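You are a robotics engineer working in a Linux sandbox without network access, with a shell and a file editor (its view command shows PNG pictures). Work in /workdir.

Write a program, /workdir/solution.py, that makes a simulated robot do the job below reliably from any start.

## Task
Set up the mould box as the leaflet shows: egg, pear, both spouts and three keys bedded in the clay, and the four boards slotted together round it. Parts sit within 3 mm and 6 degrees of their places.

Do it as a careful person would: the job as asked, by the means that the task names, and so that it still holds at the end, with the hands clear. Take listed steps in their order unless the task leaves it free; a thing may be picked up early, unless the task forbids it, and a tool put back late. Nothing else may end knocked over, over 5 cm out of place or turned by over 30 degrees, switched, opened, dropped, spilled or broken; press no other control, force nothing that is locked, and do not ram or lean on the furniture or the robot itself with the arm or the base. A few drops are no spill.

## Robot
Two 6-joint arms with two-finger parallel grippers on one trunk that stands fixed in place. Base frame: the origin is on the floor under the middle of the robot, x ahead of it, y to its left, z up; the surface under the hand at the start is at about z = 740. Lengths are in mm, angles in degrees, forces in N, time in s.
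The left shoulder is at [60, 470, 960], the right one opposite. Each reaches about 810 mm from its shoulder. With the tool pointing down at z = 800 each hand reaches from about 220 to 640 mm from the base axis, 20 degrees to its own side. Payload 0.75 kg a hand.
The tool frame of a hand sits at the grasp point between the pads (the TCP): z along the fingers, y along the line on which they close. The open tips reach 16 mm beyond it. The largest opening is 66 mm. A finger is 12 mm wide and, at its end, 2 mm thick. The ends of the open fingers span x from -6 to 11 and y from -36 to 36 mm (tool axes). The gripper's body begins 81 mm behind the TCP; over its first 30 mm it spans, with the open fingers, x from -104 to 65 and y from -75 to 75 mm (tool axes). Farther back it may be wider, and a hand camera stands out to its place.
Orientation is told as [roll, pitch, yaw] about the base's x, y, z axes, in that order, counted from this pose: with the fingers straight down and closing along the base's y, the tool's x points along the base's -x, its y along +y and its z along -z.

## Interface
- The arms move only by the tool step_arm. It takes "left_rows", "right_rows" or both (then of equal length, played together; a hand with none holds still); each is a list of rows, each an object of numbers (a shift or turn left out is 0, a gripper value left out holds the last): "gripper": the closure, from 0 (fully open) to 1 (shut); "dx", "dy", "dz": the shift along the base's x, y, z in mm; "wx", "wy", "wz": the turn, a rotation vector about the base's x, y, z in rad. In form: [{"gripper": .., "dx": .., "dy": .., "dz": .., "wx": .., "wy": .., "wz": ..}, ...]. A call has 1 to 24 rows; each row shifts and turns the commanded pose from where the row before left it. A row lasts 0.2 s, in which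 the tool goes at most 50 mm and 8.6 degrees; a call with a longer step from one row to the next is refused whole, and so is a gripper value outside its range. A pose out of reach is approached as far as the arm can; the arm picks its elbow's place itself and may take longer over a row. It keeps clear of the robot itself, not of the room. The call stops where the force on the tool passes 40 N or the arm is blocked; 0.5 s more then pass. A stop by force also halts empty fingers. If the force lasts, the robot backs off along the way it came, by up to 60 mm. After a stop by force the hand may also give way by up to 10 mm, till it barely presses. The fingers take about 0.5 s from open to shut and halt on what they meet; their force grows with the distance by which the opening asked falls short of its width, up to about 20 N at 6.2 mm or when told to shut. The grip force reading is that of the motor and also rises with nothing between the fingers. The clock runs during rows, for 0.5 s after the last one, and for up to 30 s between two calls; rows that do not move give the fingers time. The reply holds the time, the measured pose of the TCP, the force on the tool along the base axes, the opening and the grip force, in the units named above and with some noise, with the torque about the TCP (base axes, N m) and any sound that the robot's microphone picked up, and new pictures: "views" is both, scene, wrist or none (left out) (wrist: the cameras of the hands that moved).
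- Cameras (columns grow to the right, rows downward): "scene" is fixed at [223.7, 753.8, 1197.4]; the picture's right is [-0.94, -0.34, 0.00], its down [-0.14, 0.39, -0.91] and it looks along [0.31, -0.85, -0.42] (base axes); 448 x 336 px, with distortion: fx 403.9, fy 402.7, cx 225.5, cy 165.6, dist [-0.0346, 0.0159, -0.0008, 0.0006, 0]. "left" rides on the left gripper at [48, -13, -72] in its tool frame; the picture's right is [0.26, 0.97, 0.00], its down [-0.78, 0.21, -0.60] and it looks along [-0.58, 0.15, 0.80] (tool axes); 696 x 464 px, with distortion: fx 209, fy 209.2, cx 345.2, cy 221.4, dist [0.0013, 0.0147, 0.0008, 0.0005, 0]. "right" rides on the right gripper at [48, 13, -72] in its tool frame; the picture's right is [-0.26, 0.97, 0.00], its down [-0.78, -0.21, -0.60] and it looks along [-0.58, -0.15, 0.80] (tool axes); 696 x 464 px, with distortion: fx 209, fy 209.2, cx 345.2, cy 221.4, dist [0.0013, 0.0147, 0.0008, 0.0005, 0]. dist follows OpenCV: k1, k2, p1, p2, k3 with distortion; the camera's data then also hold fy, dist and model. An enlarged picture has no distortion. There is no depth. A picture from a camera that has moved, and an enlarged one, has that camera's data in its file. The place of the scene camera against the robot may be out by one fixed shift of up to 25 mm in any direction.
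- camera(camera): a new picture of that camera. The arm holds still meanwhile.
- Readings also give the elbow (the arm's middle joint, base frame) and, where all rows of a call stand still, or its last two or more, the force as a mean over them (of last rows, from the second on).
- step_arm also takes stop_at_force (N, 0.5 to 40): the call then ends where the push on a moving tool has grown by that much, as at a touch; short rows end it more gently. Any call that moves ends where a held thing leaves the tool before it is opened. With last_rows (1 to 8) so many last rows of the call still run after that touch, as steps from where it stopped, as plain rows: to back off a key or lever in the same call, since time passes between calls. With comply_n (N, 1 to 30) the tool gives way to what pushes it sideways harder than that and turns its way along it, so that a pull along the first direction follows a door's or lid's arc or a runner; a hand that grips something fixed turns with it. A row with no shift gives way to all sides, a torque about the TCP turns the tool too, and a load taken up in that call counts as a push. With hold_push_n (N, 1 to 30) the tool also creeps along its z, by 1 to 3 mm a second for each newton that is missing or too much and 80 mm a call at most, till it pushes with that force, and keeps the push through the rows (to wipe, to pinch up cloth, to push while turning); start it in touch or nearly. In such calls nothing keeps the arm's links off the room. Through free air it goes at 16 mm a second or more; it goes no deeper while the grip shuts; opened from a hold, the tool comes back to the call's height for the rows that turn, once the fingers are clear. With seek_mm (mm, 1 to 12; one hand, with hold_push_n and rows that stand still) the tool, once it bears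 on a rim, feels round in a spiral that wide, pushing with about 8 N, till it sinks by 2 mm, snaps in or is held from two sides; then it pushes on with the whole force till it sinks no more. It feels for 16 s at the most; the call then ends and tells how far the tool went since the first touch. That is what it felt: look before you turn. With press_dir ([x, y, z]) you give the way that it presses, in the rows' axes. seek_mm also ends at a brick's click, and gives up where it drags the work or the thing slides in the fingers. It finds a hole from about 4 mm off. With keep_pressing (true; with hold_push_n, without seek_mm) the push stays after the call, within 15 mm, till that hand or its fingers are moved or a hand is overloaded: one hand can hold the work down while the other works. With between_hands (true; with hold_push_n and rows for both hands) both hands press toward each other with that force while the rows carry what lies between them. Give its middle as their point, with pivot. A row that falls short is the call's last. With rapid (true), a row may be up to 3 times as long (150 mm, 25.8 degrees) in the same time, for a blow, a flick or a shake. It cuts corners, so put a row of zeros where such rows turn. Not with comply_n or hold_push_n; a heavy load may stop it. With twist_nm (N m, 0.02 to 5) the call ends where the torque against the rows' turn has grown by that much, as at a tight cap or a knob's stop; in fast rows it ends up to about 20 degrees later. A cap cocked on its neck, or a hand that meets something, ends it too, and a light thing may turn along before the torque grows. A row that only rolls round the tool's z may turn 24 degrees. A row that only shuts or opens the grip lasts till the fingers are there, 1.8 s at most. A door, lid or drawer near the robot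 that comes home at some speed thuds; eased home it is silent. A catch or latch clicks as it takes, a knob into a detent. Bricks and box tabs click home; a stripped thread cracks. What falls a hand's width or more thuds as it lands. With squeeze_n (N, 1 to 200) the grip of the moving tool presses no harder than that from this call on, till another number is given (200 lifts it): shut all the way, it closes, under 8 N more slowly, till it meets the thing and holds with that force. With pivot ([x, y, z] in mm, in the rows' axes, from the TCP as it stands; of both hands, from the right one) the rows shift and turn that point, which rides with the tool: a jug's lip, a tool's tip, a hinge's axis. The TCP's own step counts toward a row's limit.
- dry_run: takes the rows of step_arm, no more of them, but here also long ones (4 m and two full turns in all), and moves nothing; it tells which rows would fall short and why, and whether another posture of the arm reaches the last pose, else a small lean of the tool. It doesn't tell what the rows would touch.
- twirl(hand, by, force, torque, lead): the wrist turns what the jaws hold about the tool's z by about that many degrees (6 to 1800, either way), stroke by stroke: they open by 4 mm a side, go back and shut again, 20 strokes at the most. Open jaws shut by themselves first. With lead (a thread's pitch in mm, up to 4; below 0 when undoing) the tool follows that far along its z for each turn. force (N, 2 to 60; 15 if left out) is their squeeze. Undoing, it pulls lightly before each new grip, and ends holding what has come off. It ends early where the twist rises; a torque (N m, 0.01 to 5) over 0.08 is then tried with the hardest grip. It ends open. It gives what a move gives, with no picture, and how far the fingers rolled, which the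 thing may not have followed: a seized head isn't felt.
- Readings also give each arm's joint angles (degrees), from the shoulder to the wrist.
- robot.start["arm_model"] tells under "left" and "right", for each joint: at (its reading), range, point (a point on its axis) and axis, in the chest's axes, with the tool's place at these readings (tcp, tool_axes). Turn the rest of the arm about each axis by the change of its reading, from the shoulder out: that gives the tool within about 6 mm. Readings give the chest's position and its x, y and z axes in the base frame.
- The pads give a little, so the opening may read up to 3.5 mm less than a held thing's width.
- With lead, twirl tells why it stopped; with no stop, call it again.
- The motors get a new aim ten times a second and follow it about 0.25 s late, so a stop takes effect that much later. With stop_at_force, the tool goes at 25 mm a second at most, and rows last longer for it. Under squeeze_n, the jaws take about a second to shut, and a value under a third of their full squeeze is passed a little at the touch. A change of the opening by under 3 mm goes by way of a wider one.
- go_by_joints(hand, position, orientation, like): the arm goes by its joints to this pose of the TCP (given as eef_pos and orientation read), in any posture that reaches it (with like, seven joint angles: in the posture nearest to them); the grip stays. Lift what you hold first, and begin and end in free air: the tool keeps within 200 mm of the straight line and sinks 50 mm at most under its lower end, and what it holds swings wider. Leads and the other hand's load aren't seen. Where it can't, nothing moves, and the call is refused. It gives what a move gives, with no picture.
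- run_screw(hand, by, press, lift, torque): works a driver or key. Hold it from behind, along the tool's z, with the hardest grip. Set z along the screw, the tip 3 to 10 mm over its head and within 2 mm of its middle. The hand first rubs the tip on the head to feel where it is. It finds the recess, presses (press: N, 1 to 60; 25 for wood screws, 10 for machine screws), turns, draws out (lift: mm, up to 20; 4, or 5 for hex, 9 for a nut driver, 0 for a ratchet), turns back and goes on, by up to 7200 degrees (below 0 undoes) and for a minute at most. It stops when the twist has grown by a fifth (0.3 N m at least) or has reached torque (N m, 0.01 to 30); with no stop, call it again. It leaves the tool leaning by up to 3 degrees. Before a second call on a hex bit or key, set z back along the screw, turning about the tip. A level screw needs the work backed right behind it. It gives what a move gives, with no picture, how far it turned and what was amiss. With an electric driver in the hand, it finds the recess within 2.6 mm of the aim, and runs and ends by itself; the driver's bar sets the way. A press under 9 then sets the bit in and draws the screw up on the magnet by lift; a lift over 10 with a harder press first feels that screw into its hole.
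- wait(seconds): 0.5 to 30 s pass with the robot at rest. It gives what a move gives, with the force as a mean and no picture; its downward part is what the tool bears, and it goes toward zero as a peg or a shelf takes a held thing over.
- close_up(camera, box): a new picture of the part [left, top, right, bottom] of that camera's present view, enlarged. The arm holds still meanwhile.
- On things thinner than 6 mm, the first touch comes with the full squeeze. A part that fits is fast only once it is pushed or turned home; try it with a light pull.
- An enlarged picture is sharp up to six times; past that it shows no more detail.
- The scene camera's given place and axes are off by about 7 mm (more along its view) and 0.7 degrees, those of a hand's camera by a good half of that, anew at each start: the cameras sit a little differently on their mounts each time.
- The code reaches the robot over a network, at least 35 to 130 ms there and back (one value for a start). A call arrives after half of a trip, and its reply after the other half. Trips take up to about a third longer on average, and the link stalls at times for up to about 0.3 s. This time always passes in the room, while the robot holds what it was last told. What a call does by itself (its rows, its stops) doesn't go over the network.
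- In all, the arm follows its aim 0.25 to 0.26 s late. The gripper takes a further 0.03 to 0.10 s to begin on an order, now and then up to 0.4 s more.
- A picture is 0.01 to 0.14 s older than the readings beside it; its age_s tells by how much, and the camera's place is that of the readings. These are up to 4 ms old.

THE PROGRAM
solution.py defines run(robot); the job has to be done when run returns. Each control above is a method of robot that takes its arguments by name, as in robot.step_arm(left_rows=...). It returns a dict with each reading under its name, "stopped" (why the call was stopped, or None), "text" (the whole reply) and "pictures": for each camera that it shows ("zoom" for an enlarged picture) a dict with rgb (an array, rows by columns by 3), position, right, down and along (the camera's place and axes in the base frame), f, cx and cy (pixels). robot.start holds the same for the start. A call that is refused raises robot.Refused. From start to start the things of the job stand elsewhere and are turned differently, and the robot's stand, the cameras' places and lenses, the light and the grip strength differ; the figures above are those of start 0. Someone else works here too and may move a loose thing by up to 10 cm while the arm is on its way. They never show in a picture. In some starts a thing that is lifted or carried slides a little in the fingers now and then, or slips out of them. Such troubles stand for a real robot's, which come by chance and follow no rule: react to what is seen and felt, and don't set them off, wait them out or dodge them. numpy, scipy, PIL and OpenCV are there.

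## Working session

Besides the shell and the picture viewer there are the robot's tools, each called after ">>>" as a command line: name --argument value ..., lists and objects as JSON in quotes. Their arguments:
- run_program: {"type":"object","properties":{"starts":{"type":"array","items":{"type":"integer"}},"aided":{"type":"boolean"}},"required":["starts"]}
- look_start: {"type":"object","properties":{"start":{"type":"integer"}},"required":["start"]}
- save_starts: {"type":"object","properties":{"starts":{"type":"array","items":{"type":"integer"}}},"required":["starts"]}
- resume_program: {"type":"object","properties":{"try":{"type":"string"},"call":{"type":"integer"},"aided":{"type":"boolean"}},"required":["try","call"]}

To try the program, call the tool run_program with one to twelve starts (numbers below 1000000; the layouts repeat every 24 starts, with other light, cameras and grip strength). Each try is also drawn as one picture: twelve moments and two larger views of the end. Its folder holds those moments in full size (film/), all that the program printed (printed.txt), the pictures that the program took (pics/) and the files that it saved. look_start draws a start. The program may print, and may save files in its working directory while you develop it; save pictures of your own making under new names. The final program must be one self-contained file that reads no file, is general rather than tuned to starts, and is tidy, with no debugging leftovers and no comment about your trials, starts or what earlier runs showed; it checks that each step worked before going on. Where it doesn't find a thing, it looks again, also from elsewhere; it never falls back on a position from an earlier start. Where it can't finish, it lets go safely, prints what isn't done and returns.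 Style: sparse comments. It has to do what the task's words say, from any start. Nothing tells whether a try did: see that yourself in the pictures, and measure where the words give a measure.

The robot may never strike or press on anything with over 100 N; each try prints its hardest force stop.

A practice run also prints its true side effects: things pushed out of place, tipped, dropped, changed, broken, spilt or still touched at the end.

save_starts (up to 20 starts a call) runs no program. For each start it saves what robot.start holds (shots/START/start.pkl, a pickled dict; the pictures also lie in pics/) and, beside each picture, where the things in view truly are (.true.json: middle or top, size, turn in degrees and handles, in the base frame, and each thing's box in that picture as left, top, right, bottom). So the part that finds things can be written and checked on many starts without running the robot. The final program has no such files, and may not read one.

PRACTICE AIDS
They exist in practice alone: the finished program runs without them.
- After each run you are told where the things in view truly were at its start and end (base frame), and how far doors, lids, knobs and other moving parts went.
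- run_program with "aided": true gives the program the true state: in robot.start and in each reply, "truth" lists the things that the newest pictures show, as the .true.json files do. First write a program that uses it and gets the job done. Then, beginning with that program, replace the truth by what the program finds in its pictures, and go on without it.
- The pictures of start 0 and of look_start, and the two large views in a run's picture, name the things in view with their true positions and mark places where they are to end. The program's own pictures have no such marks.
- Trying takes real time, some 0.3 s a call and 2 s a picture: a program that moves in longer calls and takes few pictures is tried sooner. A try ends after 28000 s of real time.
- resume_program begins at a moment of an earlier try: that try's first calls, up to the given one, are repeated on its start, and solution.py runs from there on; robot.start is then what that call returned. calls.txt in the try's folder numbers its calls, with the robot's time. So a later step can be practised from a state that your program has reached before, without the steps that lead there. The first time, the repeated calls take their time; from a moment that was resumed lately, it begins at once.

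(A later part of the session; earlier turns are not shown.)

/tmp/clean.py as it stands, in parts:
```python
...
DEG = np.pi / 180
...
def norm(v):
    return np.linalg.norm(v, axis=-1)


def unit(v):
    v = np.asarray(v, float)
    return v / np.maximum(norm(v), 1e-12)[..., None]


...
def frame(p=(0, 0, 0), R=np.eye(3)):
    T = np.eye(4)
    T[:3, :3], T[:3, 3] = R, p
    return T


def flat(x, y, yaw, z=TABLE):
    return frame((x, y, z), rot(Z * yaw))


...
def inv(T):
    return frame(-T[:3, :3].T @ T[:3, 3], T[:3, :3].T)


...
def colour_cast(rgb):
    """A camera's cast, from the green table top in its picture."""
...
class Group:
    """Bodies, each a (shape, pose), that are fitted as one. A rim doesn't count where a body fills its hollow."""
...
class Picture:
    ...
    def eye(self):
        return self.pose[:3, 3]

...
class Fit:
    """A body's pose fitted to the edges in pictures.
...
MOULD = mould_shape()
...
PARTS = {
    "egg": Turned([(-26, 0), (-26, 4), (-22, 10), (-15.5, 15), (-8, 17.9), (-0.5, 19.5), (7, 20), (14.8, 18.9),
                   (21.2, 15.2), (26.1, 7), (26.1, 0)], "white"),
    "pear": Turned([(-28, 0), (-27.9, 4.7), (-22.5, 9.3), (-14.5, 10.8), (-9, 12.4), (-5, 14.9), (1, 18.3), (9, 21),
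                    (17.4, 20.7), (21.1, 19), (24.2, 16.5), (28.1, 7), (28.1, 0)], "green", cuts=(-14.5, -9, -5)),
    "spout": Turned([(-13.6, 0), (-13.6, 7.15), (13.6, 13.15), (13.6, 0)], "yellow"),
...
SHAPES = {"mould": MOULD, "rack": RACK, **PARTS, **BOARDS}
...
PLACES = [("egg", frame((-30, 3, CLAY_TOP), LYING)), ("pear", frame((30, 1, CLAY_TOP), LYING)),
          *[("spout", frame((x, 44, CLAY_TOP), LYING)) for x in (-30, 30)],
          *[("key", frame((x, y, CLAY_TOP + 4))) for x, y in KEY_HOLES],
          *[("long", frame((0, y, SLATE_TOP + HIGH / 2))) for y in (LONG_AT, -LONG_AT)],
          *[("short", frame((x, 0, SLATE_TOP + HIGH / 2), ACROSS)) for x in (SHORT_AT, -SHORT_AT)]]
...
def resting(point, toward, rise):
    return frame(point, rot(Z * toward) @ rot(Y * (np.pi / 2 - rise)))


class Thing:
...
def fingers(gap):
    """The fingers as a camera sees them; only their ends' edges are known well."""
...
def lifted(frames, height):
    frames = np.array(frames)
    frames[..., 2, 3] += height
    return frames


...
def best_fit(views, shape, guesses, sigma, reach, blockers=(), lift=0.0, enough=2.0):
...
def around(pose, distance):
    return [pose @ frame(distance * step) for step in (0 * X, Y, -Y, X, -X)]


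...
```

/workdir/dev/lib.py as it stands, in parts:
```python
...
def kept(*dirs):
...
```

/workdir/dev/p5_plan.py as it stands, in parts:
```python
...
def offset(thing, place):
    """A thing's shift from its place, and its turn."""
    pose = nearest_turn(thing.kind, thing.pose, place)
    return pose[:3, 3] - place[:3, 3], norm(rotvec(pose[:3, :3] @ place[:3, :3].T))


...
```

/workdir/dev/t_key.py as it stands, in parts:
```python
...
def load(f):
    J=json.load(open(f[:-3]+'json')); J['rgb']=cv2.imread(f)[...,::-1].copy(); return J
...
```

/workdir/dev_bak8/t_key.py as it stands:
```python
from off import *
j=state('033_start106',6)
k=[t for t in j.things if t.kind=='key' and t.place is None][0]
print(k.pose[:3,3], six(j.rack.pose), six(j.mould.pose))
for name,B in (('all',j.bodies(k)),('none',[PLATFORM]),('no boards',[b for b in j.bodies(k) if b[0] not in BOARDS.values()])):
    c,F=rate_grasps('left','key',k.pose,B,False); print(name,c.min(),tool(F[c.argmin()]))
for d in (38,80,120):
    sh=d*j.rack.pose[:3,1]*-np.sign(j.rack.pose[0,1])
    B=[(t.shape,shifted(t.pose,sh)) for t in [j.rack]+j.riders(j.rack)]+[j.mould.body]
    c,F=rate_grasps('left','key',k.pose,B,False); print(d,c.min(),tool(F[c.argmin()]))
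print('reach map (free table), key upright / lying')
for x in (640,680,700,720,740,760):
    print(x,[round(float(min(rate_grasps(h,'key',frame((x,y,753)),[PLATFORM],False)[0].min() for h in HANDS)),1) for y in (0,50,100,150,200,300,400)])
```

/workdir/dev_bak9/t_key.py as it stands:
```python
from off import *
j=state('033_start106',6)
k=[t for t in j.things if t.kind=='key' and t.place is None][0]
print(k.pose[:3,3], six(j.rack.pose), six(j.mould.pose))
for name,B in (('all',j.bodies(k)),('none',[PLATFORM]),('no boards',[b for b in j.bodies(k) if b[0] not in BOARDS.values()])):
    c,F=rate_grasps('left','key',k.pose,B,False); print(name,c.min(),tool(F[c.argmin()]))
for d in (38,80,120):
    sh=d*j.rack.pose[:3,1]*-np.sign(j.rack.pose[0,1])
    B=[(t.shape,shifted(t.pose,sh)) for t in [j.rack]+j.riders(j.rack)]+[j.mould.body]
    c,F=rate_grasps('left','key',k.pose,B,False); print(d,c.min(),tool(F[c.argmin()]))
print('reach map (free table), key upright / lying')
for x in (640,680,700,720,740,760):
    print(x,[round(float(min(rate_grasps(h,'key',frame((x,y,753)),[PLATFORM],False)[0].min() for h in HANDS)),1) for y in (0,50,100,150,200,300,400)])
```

View /workdir/v/a.png

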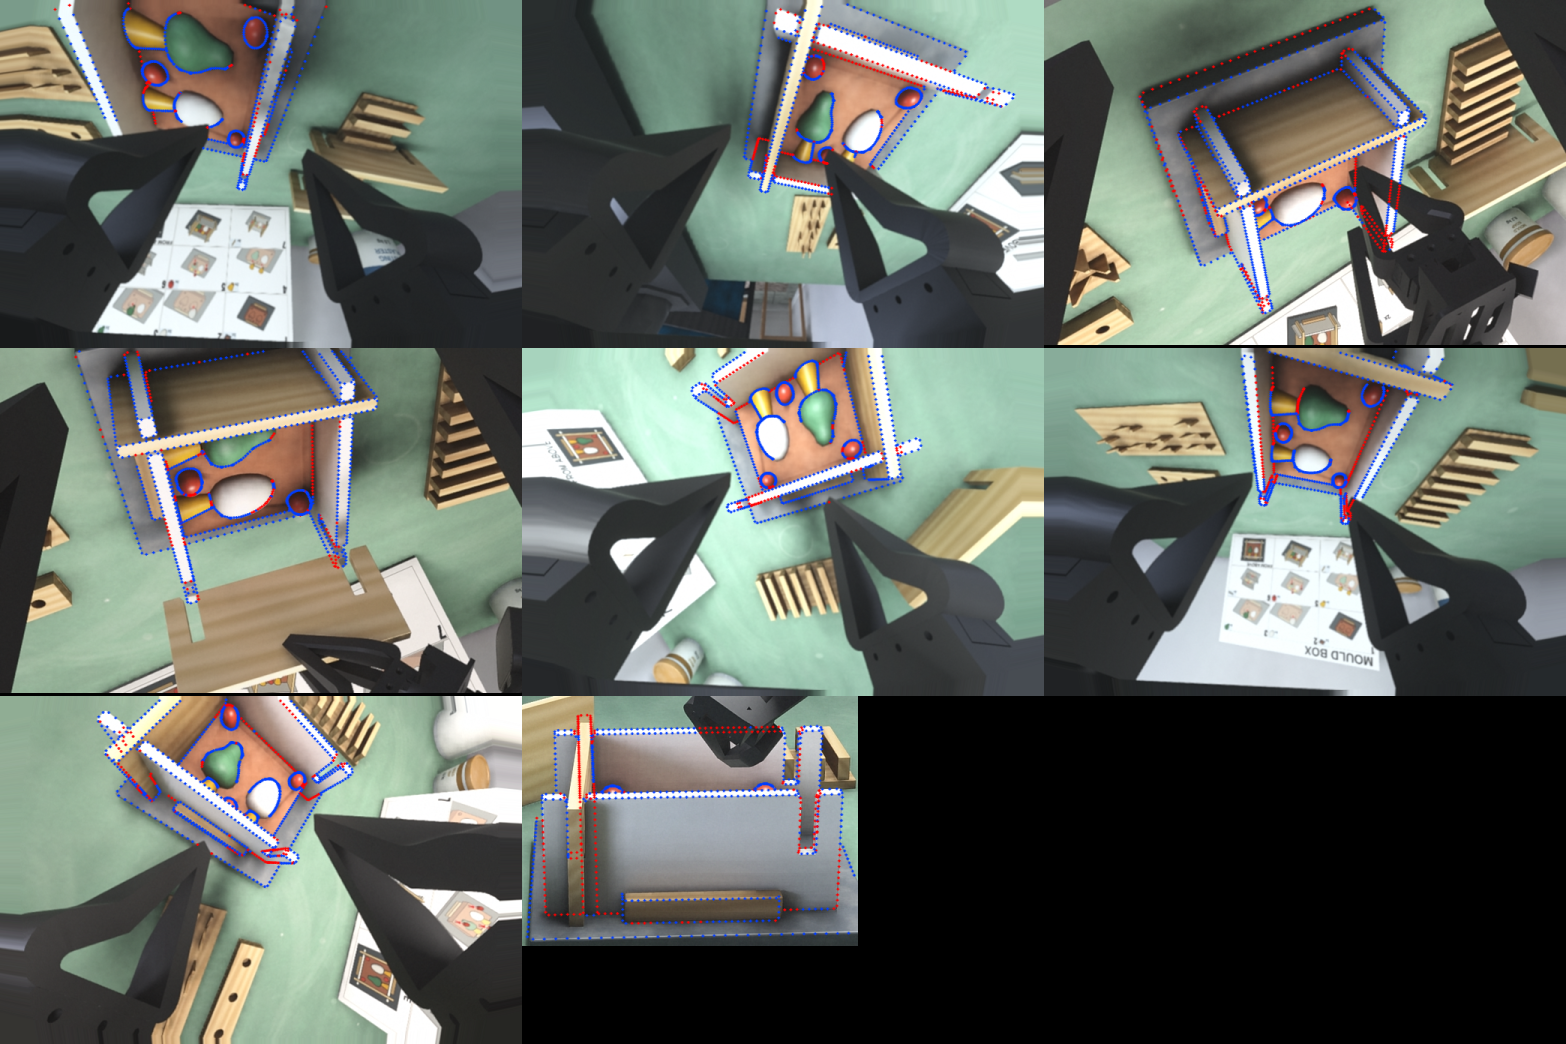

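```bash
cd /workdir/dev; sed -n 1,260p p6_arm.py; sed -n 116,175p p5_plan.py; sed -n 272,286p p9_job.py
```

```text
# --------------------------------------------------------------------- an arm

# How far each soft joint trails its command, and how far it gives to each newton metre.
STICK = np.array([0.25, 0.75, 0.42, 0.1, 0.1, 0.28]) * DEG
GIVE = np.array([0, 0.12, 0.2, 0.3, 0.45, 0]) * DEG


def droop(hand, q):
    T, axes, points = forward(hand, q)
    weights = ((1, 7.8, 0.3 * points[1] + 0.7 * points[2]), (2, 7.4, (points[2] + points[4]) / 2), (4, 9.8, apply(T, -110 * Z)))
    return GIVE * sum((np.arange(6) <= last) * (np.cross(axes, points - at) @ Z) * weight / 1000 for last, weight, at in weights)


def camera_frame(data):
    u, _, v = np.linalg.svd(np.c_[data["right"], data["down"], data["along"]])
    return frame(data["position"], u @ v)


def stride(A, B, shift, turn):
    return max(norm(B[:3, 3] - A[:3, 3]) / shift, norm(rotvec(A[:3, :3].T @ B[:3, :3])) / turn)


def enlarge(robot, camera, pose, point, radius):
    """An enlarged picture of a ball of this radius."""
    data = robot.start["pictures"][camera]
    size, p = np.array(data["rgb"].shape[1::-1]), apply(inv(pose), point)
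    half = np.clip(data["f"] * radius * norm(p) / max(p[2], 1)**2, size[1] / 12, size[1] / 2) * size / size[1]
    middle = np.clip(p[:2] / max(p[2], 1) * data["f"] + [data["cx"], data["cy"]], half, size - half)
    return robot.close_up(camera=camera, box=np.round(np.r_[middle - half, middle + half]).astype(int).tolist())["pictures"]["zoom"]


class View(Picture):
    """A picture from a hand's camera, placed by that arm's calibration."""

    def __init__(self, arm, data):
        super().__init__(data, None, arm.cast)
        self.arm, self.gap, self.q = arm, round(arm.gap), arm.q
        self.refresh()

    def refresh(self):
        self.tool = self.arm.frame_at(self.q)
        self.pose, self.blockers = self.tool @ self.arm.mount, [(fingers(self.gap), self.tool)]


class Arm:
    """Joint values are as the motors read them; frames are where the tool truly is."""

    def __init__(self, robot, hand):
        self.robot, self.hand, self.other = robot, hand, None
        self.offsets, self.extra, self.trim, self.way = np.zeros(6), np.eye(4), np.zeros(6), np.zeros(6)
        self.held, self.grasp, self.taken, self.closure, self.samples, self.watching = None, None, None, 0.0, 0, None
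        self.read(robot.start)
        self.lose_track()
        data = robot.start["pictures"][hand]
        self.mount = inv(forward(hand, self.q)[0]) @ camera_frame(data)
        self.cast = colour_cast(data["rgb"])

    def read(self, reply):
        R = Rotation.from_euler("xyz", reply[self.hand + "_orientation"], degrees=True).as_matrix() @ hand_axes(0)
        self.q = inverse(self.hand, frame(reply[self.hand + "_eef_pos"], R))[0]
        self.gap, self.angles = reply[self.hand + "_finger_gap"], reply[self.hand + "_joint angles"]
        self.force = np.array(reply[self.hand + "_ft_force"]); self.moment = np.array(reply[self.hand + "_moment"]); self.detail = 0
        if self.held:
            self.held.pose = self.pose @ inv(self.grasp)

    def lose_track(self):
        self.goal, self.unsure = self.q, True
        self.aim = self.command(self.q)

    def frame_at(self, q):
        return forward(self.hand, q + self.offsets)[0] @ self.extra

    def joints(self, T):
        q, span = inverse(self.hand, T @ inv(self.extra))
        if span > LONGEST + 5 or (q < JOINT_LOW - 4 * DEG).any() or (q > JOINT_HIGH + 4 * DEG).any():
            raise Trouble(f"a pose is out of the {self.hand} arm's reach")
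        return q - self.offsets

    @property
    def pose(self):
        return self.frame_at(self.q)

    @property
    def target(self):
        return self.frame_at(self.goal)

    @property
    def joint_points(self):
        """Elbow, wrist and grasp point."""
        return np.r_[forward(self.hand, self.q + self.offsets)[2][[2, 4]], [self.pose[:3, 3]]]

    @property
    def limbs(self):
        elbow, wrist, _ = self.joint_points
        forearm = frame(elbow, turn_onto(Z, wrist - elbow))
        return [(FOREARM_SHAPE, forearm), (HOUSING_SHAPE, self.pose), (fingers(round(self.gap)), self.pose)]

    def command(self, q):
        return forward(self.hand, q - droop(self.hand, q) + self.way * STICK + self.trim)[0]

    def send(self, rows, **options):
        for i in range(0, len(rows), 24):
            reply = self.robot.step_arm(**{self.hand + "_rows": rows[i:i + 24]}, **options)
            self.read(reply)
            self.other.read(reply)
            if reply["stopped"]:
                self.lose_track()
                raise Trouble(f"the {self.hand} arm stopped: {reply['stopped']}")

    def follow(self, path, hold=1, gap=None):
        """One row for each set of joints, with the joints' lag made up for."""
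        rows = []
        for q in path:
            self.way = np.clip(self.way + (q - self.goal) / (0.1 * STICK), -1, 1)
            aim = self.command(q)
            count = int(stride(self.aim, aim, 48, 8.3 * DEG)) + 1
            step = np.r_[aim[:3, 3] - self.aim[:3, 3], rotvec(aim[:3, :3] @ self.aim[:3, :3].T)] / count
            rows += [dict(zip(("dx", "dy", "dz", "wx", "wy", "wz"), step.tolist())) for _ in range(count)]
            self.goal, self.aim = q, aim
        if gap is not None:
            rows[0]["gripper"] = self.closure = float(np.clip(1 - gap / OPEN, 0, 1))
        self.send(rows + [{"dx": 0.0}] * hold)

    def grip(self, gap, steps=1):
        closure = float(np.clip(1 - gap / OPEN, 0, 1))
        self.send([{"gripper": c} for c in np.linspace(self.closure, closure, steps + 1)[1:].tolist()])
        self.closure = closure

    def straight(self, *frames, step=8.0):
        path, start = [], self.target
        for end in frames:
            count = int(stride(start, end, step, step / 300)) + 1
            path += [self.joints(blend(start, end, (i + 1) / count)) for i in range(count)]
            start = end
        return path

    def move(self, *frames, step=8.0, **options):
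        self.follow(self.straight(*frames, step=step), **options)

    def arrive(self, T, onward, tolerance=1.0, tries=3):
        """Come to T with each joint already going the way that leads on by `onward`; repeat till it is met."""
        goal = self.joints(T)
        ahead = goal - self.joints(shifted(T, -unit(onward)))
        way = np.where(abs(ahead) > 0.004 * STICK, np.sign(ahead), np.where(self.way < 0, -1, 1))
        start = goal - way * np.maximum(abs(ahead) * 8, 0.6 * STICK + 0.15 * DEG)
        for _ in range(tries):
            self.follow([(self.goal + start) / 2, start, start, *np.linspace(start, goal, 5)[1:]])
            miss = self.pose[:3, 3] - T[:3, 3]
            along = miss @ unit(onward)
            if norm(miss) > 11:
                raise Trouble(f"something is in the {self.hand} hand's way")
            if norm(miss - along * unit(onward)) < tolerance and abs(along) < 2 * tolerance \
                    and stride(self.pose, T, np.inf, 0.8 * DEG) < tolerance:
                return True
            self.learn()
        return False

    def learn(self, most=2 * DEG):
        """Each move ends a little off at random, so the misses are averaged."""
        self.samples += 1
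        self.trim = np.clip(self.trim + max(1.4 / (self.samples + 1), 0.35) * (self.goal - self.q), -most, most)

    def slide(self, T, dip=0):
        """Go to T against a load, making up for what the arm gives; a pull lifts the hand by about `dip`."""
        start, self.unsure = self.target, True
        self.trim = self.trim + self.joints(lifted(start, -dip)) - self.goal
        count = int(stride(start, T, 12, 1)) + 1
        for i in [*range(1, count + 1), count]:
            self.move(blend(start, T, i / count), step=3)
            if norm(self.pose[:3, 3] - self.target[:3, 3]) > 42:
                raise Trouble("something is in the way")
            self.learn(4.5 * DEG)

    def raised(self, q, height):
        T = lifted(self.frame_at(q), height)
        wrist = apply(T, -HAND * Z) - SHOULDER[self.hand]
        found = inverse(self.hand, shifted(T, -unit(wrist) * max(norm(wrist) - LONGEST + 6, 0)) @ inv(self.extra))[0] - self.offsets
        if found[4] > 12 * DEG and abs(found - q)[[3, 5]].max() < 35 * DEG and abs(found[5]) < JOINT_HIGH[5] + 3 * DEG:
            return found
        return q - height / 500 * np.eye(6)[1]

    def travel(self, T, bodies, gap=None):
        """Go to T by the lowest way that keeps the hand and its load off the bodies."""
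        goal = self.joints(T)
        points = np.r_[HOUSING_POINTS, finger_points(round(max(self.gap, gap or 0)))]
        if self.held:
            shape = self.held.shape
            load = shape.edges[::6, :3] if self.held.kind in BOARDS else shape.tips[::3]
            points = np.r_[points, with_margin(apply(inv(self.grasp), load), 0)]
        best = None
        for up, down in sorted(itertools.product((0, 35, 70, 110, 160), repeat=2), key=sum):
            stops = [self.goal, self.raised(self.goal, up), self.raised(goal, down), goal]
            legs = [np.linspace(a, b, count, endpoint=False) for a, b, count in zip(stops, stops[1:], (5, 30, 5))]
            path = np.concatenate(legs + [[goal]])
            frames = np.array([self.frame_at(q) for q in path])
            length = np.r_[0, np.cumsum([stride(a, b, 1, 0.25 * DEG) + 1e-6 for a, b in zip(frames, frames[1:])])]
            room = clearance(frames, points, bodies)
            wanted = np.minimum(25, np.minimum(room[0] - 2 + 0.15 * length, room[-1] - 2 + 0.15 * (length[-1] - length)))
            if best is None or (room - wanted).min() > best[0]:
                best = (room - wanted).min(), path, length
            if best[0] >= 0:
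                break
        if best[0] < -12:
            raise Trouble(f"no clear way for the {self.hand} hand")
        _, path, length = best
        count = int(length[-1] / 27) + 3
        t = np.arange(1, count + 1) / count
        marks = length[-1] * (t - 0.07 * np.sin(2 * np.pi * t))
        self.trim, self.samples, self.watching = np.zeros(6), 0, None
        self.follow(np.array([np.interp(marks, length, column) for column in path.T]).T, gap=gap)
        if room[-1] > 15 and (self.unsure or stride(self.pose, self.target, 8, 1.6 * DEG) > 1):
            self.synchronise()
        self.learn()

    def synchronise(self):
        """Rows only tell changes; this makes the commanded pose known again."""
        euler = Rotation.from_matrix(self.aim[:3, :3] @ hand_axes(0)).as_euler("xyz", degrees=True)
        try:
            self.read(self.robot.go_by_joints(hand=self.hand, position=self.aim[:3, 3].tolist(),
                                              orientation=euler.tolist(), like=list(self.angles)))
            self.unsure = False
        except self.robot.Refused:
            pass

    def look(self):
        return View(self, self.robot.camera(camera=self.hand)["pictures"][self.hand])

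    def look_at(self, point, radius):
        return View(self, enlarge(self.robot, self.hand, self.pose @ self.mount, point, radius))
def backed(T, distance):
    return T @ frame(-distance * Z)


def rate(hand, kind, frames, bodies, placing):
    """The cost of taking or leaving a thing with the tool at these frames, and how much higher the fingers must stay."""
    shape, frames = frames.shape[:-2], frames.reshape(-1, 4, 4)
    lean = lean_of(frames)
    sight = np.arcsin(frames[:, 2, :3] @ unit(LENS - [PAD_X, 0, 10]))
    cost = beyond(lean, 0, 35 * DEG) + beyond(lean, 42 * DEG, 8 * DEG) + beyond(-sight, -50 * DEG, 18 * DEG if placing else 35 * DEG)
    cost[lean > 62 * DEG] = np.inf
    live = np.isfinite(cost)
    stroke = frame(STROKE[kind] if placing else 30 * Z)
    cost[live] += np.maximum(strain(hand, frames[live]), strain(hand, stroke @ frames[live]))
    live, width = np.isfinite(cost), PINCH[kind][1]
    room = clearance(frames[live], HOUSING_POINTS, bodies)
    cost[live] += np.where(room > -3, beyond(-room, -8, 6), np.inf)
    live, raised = np.flatnonzero(np.isfinite(cost)), np.zeros(len(cost))
    points = np.r_[finger_points(width), finger_points(width + (6 if placing else 14))]
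    best = np.full(len(live), np.inf)
    for height in range(0, 1 if kind in BOARDS else (9 if placing else 5) if kind == "key" else 15 if placing else 7, 2):
        shortfall = (height / (2 if not placing else 4 if kind == "key" else 6))**2
        still = np.flatnonzero(best > shortfall)
        room = clearance(lifted(frames[live[still]], height), points, bodies)
        here = shortfall + np.where(room > -1, beyond(-room, -2, 1.5) if placing else beyond(-room, -5, 2.5), np.inf)
        raised[live[still[here < best[still]]]] = np.clip(height - room, 0, height)[here < best[still]]
        best[still] = np.minimum(best[still], here)
    cost[live] += best
    return cost.reshape(shape), raised.reshape(shape)


def rate_grasps(hand, kind, pose, bodies, placing):
    """For each grasp of a thing at this pose, its least cost and the tool's frame for that."""
    frames = pose @ turns(kind)[None] @ grasps(kind)[0][:, None]
    cost, raised = rate(hand, kind, frames, bodies, placing)
    return cost.min(1) + grasps(kind)[1] / 2, lifted(frames, raised)[np.arange(len(frames)), cost.argmin(1)]
        staying = [body for body in self.bodies() if not any(body[1] is thing.pose for thing in moving)]
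        room = np.minimum(clearance(starts, points, self.bodies()), clearance(ends, points, staying))
        cost = beyond(lead, 0, 6) + beyond(lean_of(frames), 0, 35 * DEG) + np.where(room > -0.5, beyond(-room, -1, 1), np.inf)
        costs = np.array([cost + np.max([strain(arm.hand, T) for T in (lifted(starts, 50), starts, ends)], 0)
                          + 0.4 * abs(inverse(arm.hand, starts)[0] - arm.goal).max(1) for arm in self.arms])
        if not np.isfinite(costs.min()):
            raise Trouble("no hand can push there")
        which, best = np.unravel_index(costs.argmin(), costs.shape)
        arm = self.arms[which]
        self.go(arm, lifted(starts[best], 50), 0)
        arm.move(lifted(starts[best], 30))
        arm.arrive(lifted(starts[best], 20), -Z, 1.6)
        if not self.lower(arm, [starts[best]]):
            raise Trouble("the fingers met something on their way down")
        arm.slide(ends[best])
```

```bash
cd /workdir; cat runs/045_start196/pics/329_zoom.json runs/045_start196/pics/332_zoom.json; echo; grep -n "def keep" -A8 dev/harness.py; grep -n "keep(" dev/harness.py; cat > dev/t_k2.py <<'E'
from t_key import *
K=PARTS['key']
def test(view,place,others):
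    st=Fit([view],K,place,[2,2,1.5,.03,.03,1e-3],6,others)
    if st.support>0.9: return st,None
    ly=best_fit([view],K,[resting(place[:3,3]+6*Z,a*np.pi/5,0) for a in range(10)],[4,4,4,.15,.15,1e-3],8,others)
    return st,ly
n=0
dirs=[os.path.basename(d) for d in sorted(glob.glob('/workdir/runs/04[0134]_start*')) if os.path.exists(d+'/kept.pkl')]
for d,what,kind,num,views,pose,mould,things in kept(*dirs):
    if what!='set' or kind!='key': continue
    n+=1
    idx=min((4,5,6),key=lambda i:norm((mould@PLACES[i][1]-pose)[:3,3]))
    place=frame(pose[:3,3],mould[:3,:3]) if norm((mould@PLACES[idx][1]-pose)[:3,3])<6 else mould@PLACES[idx][1]
    others=[(MOULD,lifted(mould,-1))]+[(SHAPES[t[0]],t[1]) for t in things if norm(t[1][:3,3]-pose[:3,3])>10]
    st,ly=test(views[0],place,others)
    if ly: print(d,num,idx,'st %.2f %.0f  ly %.2f %.0f rise %.0f'%(st.support,st.seen,ly.support,ly.seen,np.arcsin(ly.pose[2,2])/DEG),'<<<' if ly.support>st.support else '')
print(n)
E
cd dev; time python3 t_k2.py
```

```text
{"position": [153.6, -286.8, 1080.3], "right": [0.2044, 0.9376, 0.2816], "down": [0.7599, -0.3333, 0.5582], "along": [0.6172, 0.0999, -0.7804], "f": 1253.8, "cx": 469.3, "cy": 869.7, "age_s": 0.079}{"position": [332.5, -235.0, 816.3], "right": [-0.0834, -0.9711, 0.2235], "down": [-0.1951, 0.2358, 0.952], "along": [-0.9772, 0.0358, -0.2091], "f": 925.2, "cx": 355.6, "cy": 505.7, "age_s": 0.1}
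69:def keep(what, kind, views, pose, w):
70-    if len(views) > 1: against_truth(kind, pose, LAST["mould"])
71-    KEPT.append((what, kind, ROBOT.n, [(cv2.imencode(".png", v.rgb.clip(0, 255).astype("u1"))[1], v.focal, v.centre, v.pose, v.cast, getattr(v, "gap", None), getattr(v, "tool", None), [(a.pose, round(a.gap)) for a in w.arms if not a.watching]) for v in views], pose, w.mould.pose, [(t.kind, t.pose, t.place) for t in w.things]))
72-HUNTS = []
73-def hunted(w, kind, views, fit, wide):
74-    if len(views) < 2: return log("hunt first", kind)
75-    pack = lambda views: [(cv2.imencode(".png", v.rgb.clip(0, 255).astype("u1"))[1], v.focal, v.centre, v.pose, v.cast, v.gap, v.tool) for v in views]
76-    for i, v in enumerate(views): overlay("hunt%d" % i, v, [fit])
77-    log("hunt", kind, len(views), *([fit.support, fit.seen, fit.pose[:3, 3], "y", np.round(fit.pose[:3, 1], 2).tolist(), "z", np.round(fit.pose[:3, 2], 2).tolist()] if fit else []), "truth", [(t["centre"], t["tilt"]) for t in TRUTH.get(NAMES[kind], [])])
58:    keep("held", arm.held.kind, views, r.pose, self)
69:def keep(what, kind, views, pose, w):
106:    log("set", thing.place, thing.kind, thing.seated, fit.support, "off", shift, "turn", turn / DEG, len(views)); keep("set", thing.kind, views, fit.pose, self)
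040_start150 297 6 st 0.89 82  ly 0.50 103 rise 6 
040_start151 288 4 st 0.82 82  ly 0.65 95 rise 13 
040_start154 589 6 st 0.85 96  ly 0.89 92 rise 20 <<<
040_start155 363 5 st 0.81 78  ly 0.81 94 rise 19 
040_start156 298 6 st 0.85 102  ly 0.82 92 rise 18 
040_start156 300 5 st 0.78 97  ly 0.77 95 rise 17 
040_start159 460 6 st 0.79 96  ly 0.84 94 rise 20 <<<
041_start161 325 6 st 0.60 72  ly 0.77 100 rise 49 <<<
041_start161 329 6 st 0.54 76  ly 0.68 91 rise 45 <<<
041_start165 315 6 st 0.88 80  ly 0.61 103 rise -18 
041_start166 363 6 st 0.80 103  ly 0.82 94 rise 11 <<<
044_start180 243 4 st 0.13 51  ly 0.29 68 rise 0 <<<
044_start180 247 4 st 0.23 87  ly 0.25 103 rise -11 <<<
044_start181 377 6 st 0.82 85  ly 0.80 94 rise 12 
044_start181 961 5 st 0.87 81  ly 0.67 99 rise -27 
044_start183 327 6 st 0.87 88  ly 0.76 92 rise 13 
044_start185 270 5 st 0.61 63  ly 0.83 66 rise 45 <<<
044_start189 322 6 st 0.86 74  ly 0.78 80 rise 20 
044_start189 323 5 st 0.89 78  ly 0.52 107 rise 16 
044_start190 643 4 st 0.88 85  ly 0.96 80 rise 32 <<<
044_start191 327 5 st 0.89 80  ly 0.55 104 rise 15 
288
real	0m36.570s
user	0m35.366s
sys	0m0.912s
```

```bash
cd /workdir; cat > dev/t_s4.py <<'E'
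from t_key import *
d='045_start198'; D=f'/workdir/runs/{d}/pics/'
c={h:colour_cast(load(D+'000_%s.png'%h)['rgb']) for h in ('left','right','scene')}
parts=[(MOULD,np.eye(4))]+[(SHAPES[k],p) for k,p in PLACES[:7]]
def reg(name,h,M=None):
    A=pic(load(D+name+'.png'),c[h])
    if 'zoom' not in name:
        s=1 if h=='left' else -1
        tool=A.pose@inv(frame((48,-13*s,-72),np.c_[unit(np.array([.26*s,.97,0])),unit(np.array([-.78,.21*s,-.6])),unit(np.array([-.58,.15*s,.8]))]))
        A.blockers=[(fingers(66),tool)]
    full=Group(parts+[(SHAPES[PLACES[i][0]],PLACES[i][1]) for i in (7,8,9)])
    fa=best_fit([A],full,around(flat(449,39,170*DEG),14),[15,15,15,.05,.05,.07],35,[],40)
    fm=Fit([A],Group(parts),fa.pose,[3,3,3,.012,.012,.015],4,[(SHAPES[PLACES[i][0]],fa.pose@PLACES[i][1]) for i in (7,8,9)],fa.pose@frame(40*Z))
    if M is not None: A.pose=M@inv(fm.pose)@A.pose
    return A,fm.pose
for a,b,h in (('678_left','679_zoom','left'),('682_left','683_zoom','left'),('688_right','689_zoom','right'),('693_left','694_zoom','left'),('697_left','698_zoom','left'),('700_left','701_zoom','left')):
    A,M=reg(a,h); B,_=reg(b,'scene',M)
    for i in (7,8,9):
        k,p=PLACES[i]; others=[(MOULD,M)]+[(SHAPES[PLACES[j][0]],M@PLACES[j][1]) for j in (7,8,9) if j!=i]
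        g=M@p; sg=[2,1,1.5,.02,.012,.01]
        f=best_fit([A,B],SHAPES[k],[g],sg,6,others); r=best_fit([A,B],SHAPES[k],[g@frame(s) for s in (8*Z,7*X,-7*X)],sg,6,others)
        print(a,i,'%.2f'%f.support,(inv(M)@f.pose-p)[:3,3],'rival %.2f'%r.support,(inv(M)@r.pose-p)[:3,3], 'turn %.1f'%(offset(Thing(k,inv(M)@f.pose),p)[1]/DEG))
E
cd dev; time python3 t_s4.py; grep -n "def grasps" -A32 p5_plan.py; grep -n "^STROKE" -A2 p5_plan.py; cat x_all.py; ls x_*
```

```text
678_left 7 0.59 [ 4.58 -1.3   0.55] rival 0.61 [4.55 2.05 2.58] turn 0.5
678_left 8 0.78 [-0.81 -1.2  -1.01] rival 0.78 [-0.8 -1.2 -1. ] turn 1.2
678_left 9 0.89 [ 1.36 -0.29  4.65] rival 0.89 [ 1.36 -0.4   4.62] turn 2.8
682_left 7 0.64 [ 4.69 -0.66  0.81] rival 0.63 [ 4.72 -0.69  0.81] turn 1.0
682_left 8 0.74 [-0.73 -0.46 -0.75] rival 0.74 [-0.78 -0.47 -0.75] turn 0.7
682_left 9 0.93 [ 1.92 -0.81 -1.08] rival 0.89 [ 1.97 -0.45 -0.66] turn 2.7
688_right 7 0.70 [ 6.43 -0.74  0.75] rival 0.69 [ 6.43 -0.77  0.77] turn 0.7
688_right 8 0.76 [-1.34 -1.82 -1.44] rival 0.77 [-1.26 -1.55 -1.23] turn 0.7
688_right 9 0.52 [0.84 1.09 3.93] rival 0.56 [0.15 1.39 8.21] turn 2.6
693_left 7 0.59 [ 5.   -0.68  0.64] rival 0.63 [4.93 1.95 2.78] turn 1.6
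693_left 8 0.74 [-0.73 -0.78 -0.95] rival 0.75 [-0.77 -0.93 -0.96] turn 0.6
693_left 9 0.89 [1.8  0.05 3.98] rival 0.89 [ 1.82 -0.12  3.84] turn 2.9
697_left 7 0.65 [ 6.59 -1.1  -0.61] rival 0.65 [6.76 2.18 1.51] turn 0.3
697_left 8 0.79 [-1.05 -0.51 -0.6 ] rival 0.78 [-1.06 -0.51 -0.6 ] turn 0.8
697_left 9 0.56 [0.95 0.13 0.34] rival 0.61 [ 1.01 -3.62  3.88] turn 4.2
700_left 7 0.62 [ 6.8  -0.2   0.46] rival 0.62 [6.9  3.06 2.88] turn 0.5
700_left 8 0.67 [-0.75 -0.45 -0.76] rival 0.68 [-0.79 -0.51 -0.78] turn 1.5
700_left 9 0.47 [ 0.69 -0.59  3.8 ] rival 0.57 [0.74 0.59 6.95] turn 3.6
72:def grasps(kind):
73-    """The ways to hold a thing, as tool frames in its own, and what speaks against each."""
74-    if kind in BOARDS:
75-        ways = board_grasps(BOARDS[kind])
76-    else:
77-        z, _, depth = PINCH[kind]
78-        ways = [(pinch(z * Z, depth, pitch * DEG), 0) for pitch in (range(0, 151, 5) if kind == "key" else range(20, 161, 7))]
79-    frames = np.array([T @ flip for T, _ in ways for flip in (np.eye(4), FLIP)])
80-    costs = np.repeat([cost for _, cost in ways], 2)
81-    free = clearance(frames, HOUSING_POINTS, [(SHAPES[kind], np.eye(4))], -999) > 0
82-    return frames[free], costs[free]
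83-
84-
85-def by_tab(kind, grasp):
86-    return (kind in BOARDS) & (abs(grasp[..., 0, 1]) > 0.7)
87-
88-
89-def hooks(side):
90-    """Tool frames in the mould's with one open finger behind a batten or in a bed, the opening, and their costs."""
91-    tip, gap, rolls = ((0, 65.3 * side[1], 22), 46, (14, 17, 20)) if side[1] else ((43 * side[0], 10, 32), 32, (0, 7, 14))
92-    ways = list(itertools.product(rolls, range(-48, 49, 8), (np.eye(4), FLIP)))
93-    frames = np.array([frame(tip, np.c_[np.cross(side, Z), side, Z] @ rot(-X * roll * DEG)) @ pinch(gap / 2 * Y, 0, pitch * DEG) @ flip
94-                       for roll, pitch, flip in ways])
95-    room = clearance(frames, finger_points(gap), [(MOULD, np.eye(4))], 0) if side[1] else np.full(len(ways), 9.0)
96-    return frames, gap, beyond(-room, -2, 1.2) + [beyond(roll, 0, 20) for roll, _, _ in ways]
97-
98-
99-@functools.cache
100-def turns(kind, step=8):
101-    """The turns that leave a thing as it was."""
102-    return np.array([frame(R=rot(Z * a * DEG)) for a in range(0, 360, 180 if kind in BOARDS else step)])
103-
104-
10:STROKE = {"egg": (0, 0, 20), "pear": (0, 0, 20), "spout": (0, 0, 15), "key": (0, 0, 20), "long": (11, 0, 56), "short": (0, 0, 88)}
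11-# The hand turned half round, with the pads where they were.
12-FLIP = frame(2 * PAD_X * X, rot(Z * np.pi))


def run(robot):
    job = begin(robot); t0 = _time.process_time()
    try:
        try: job.work()
        except (Trouble, robot.Refused) as e: print("gave up:", e)
        job.stand_down()
        missing = [kind for index, (kind, _) in enumerate(PLACES) if not (job.occupant(index) and job.occupant(index).seated)]
        print("MISSING" if missing else "DONE", missing)
    except Enough as e: print("enough:", e)
    finally:
        print(ROBOT.n, ROBOT.t, ROBOT.pics, "cpu", round(_time.process_time() - t0), "MB", __import__("resource").getrusage(0).ru_maxrss // 1024); finish()
x_all.py
x_boards.py
x_dropb.py
x_dropfull.py
x_drops.py
x_free.py
x_fric.py
x_inject.py
x_noise.py
x_seek.py
x_spout.py
x_survey.py
x_up.py
real	0m16.574s
user	0m29.981s
sys	0m0.064s
```

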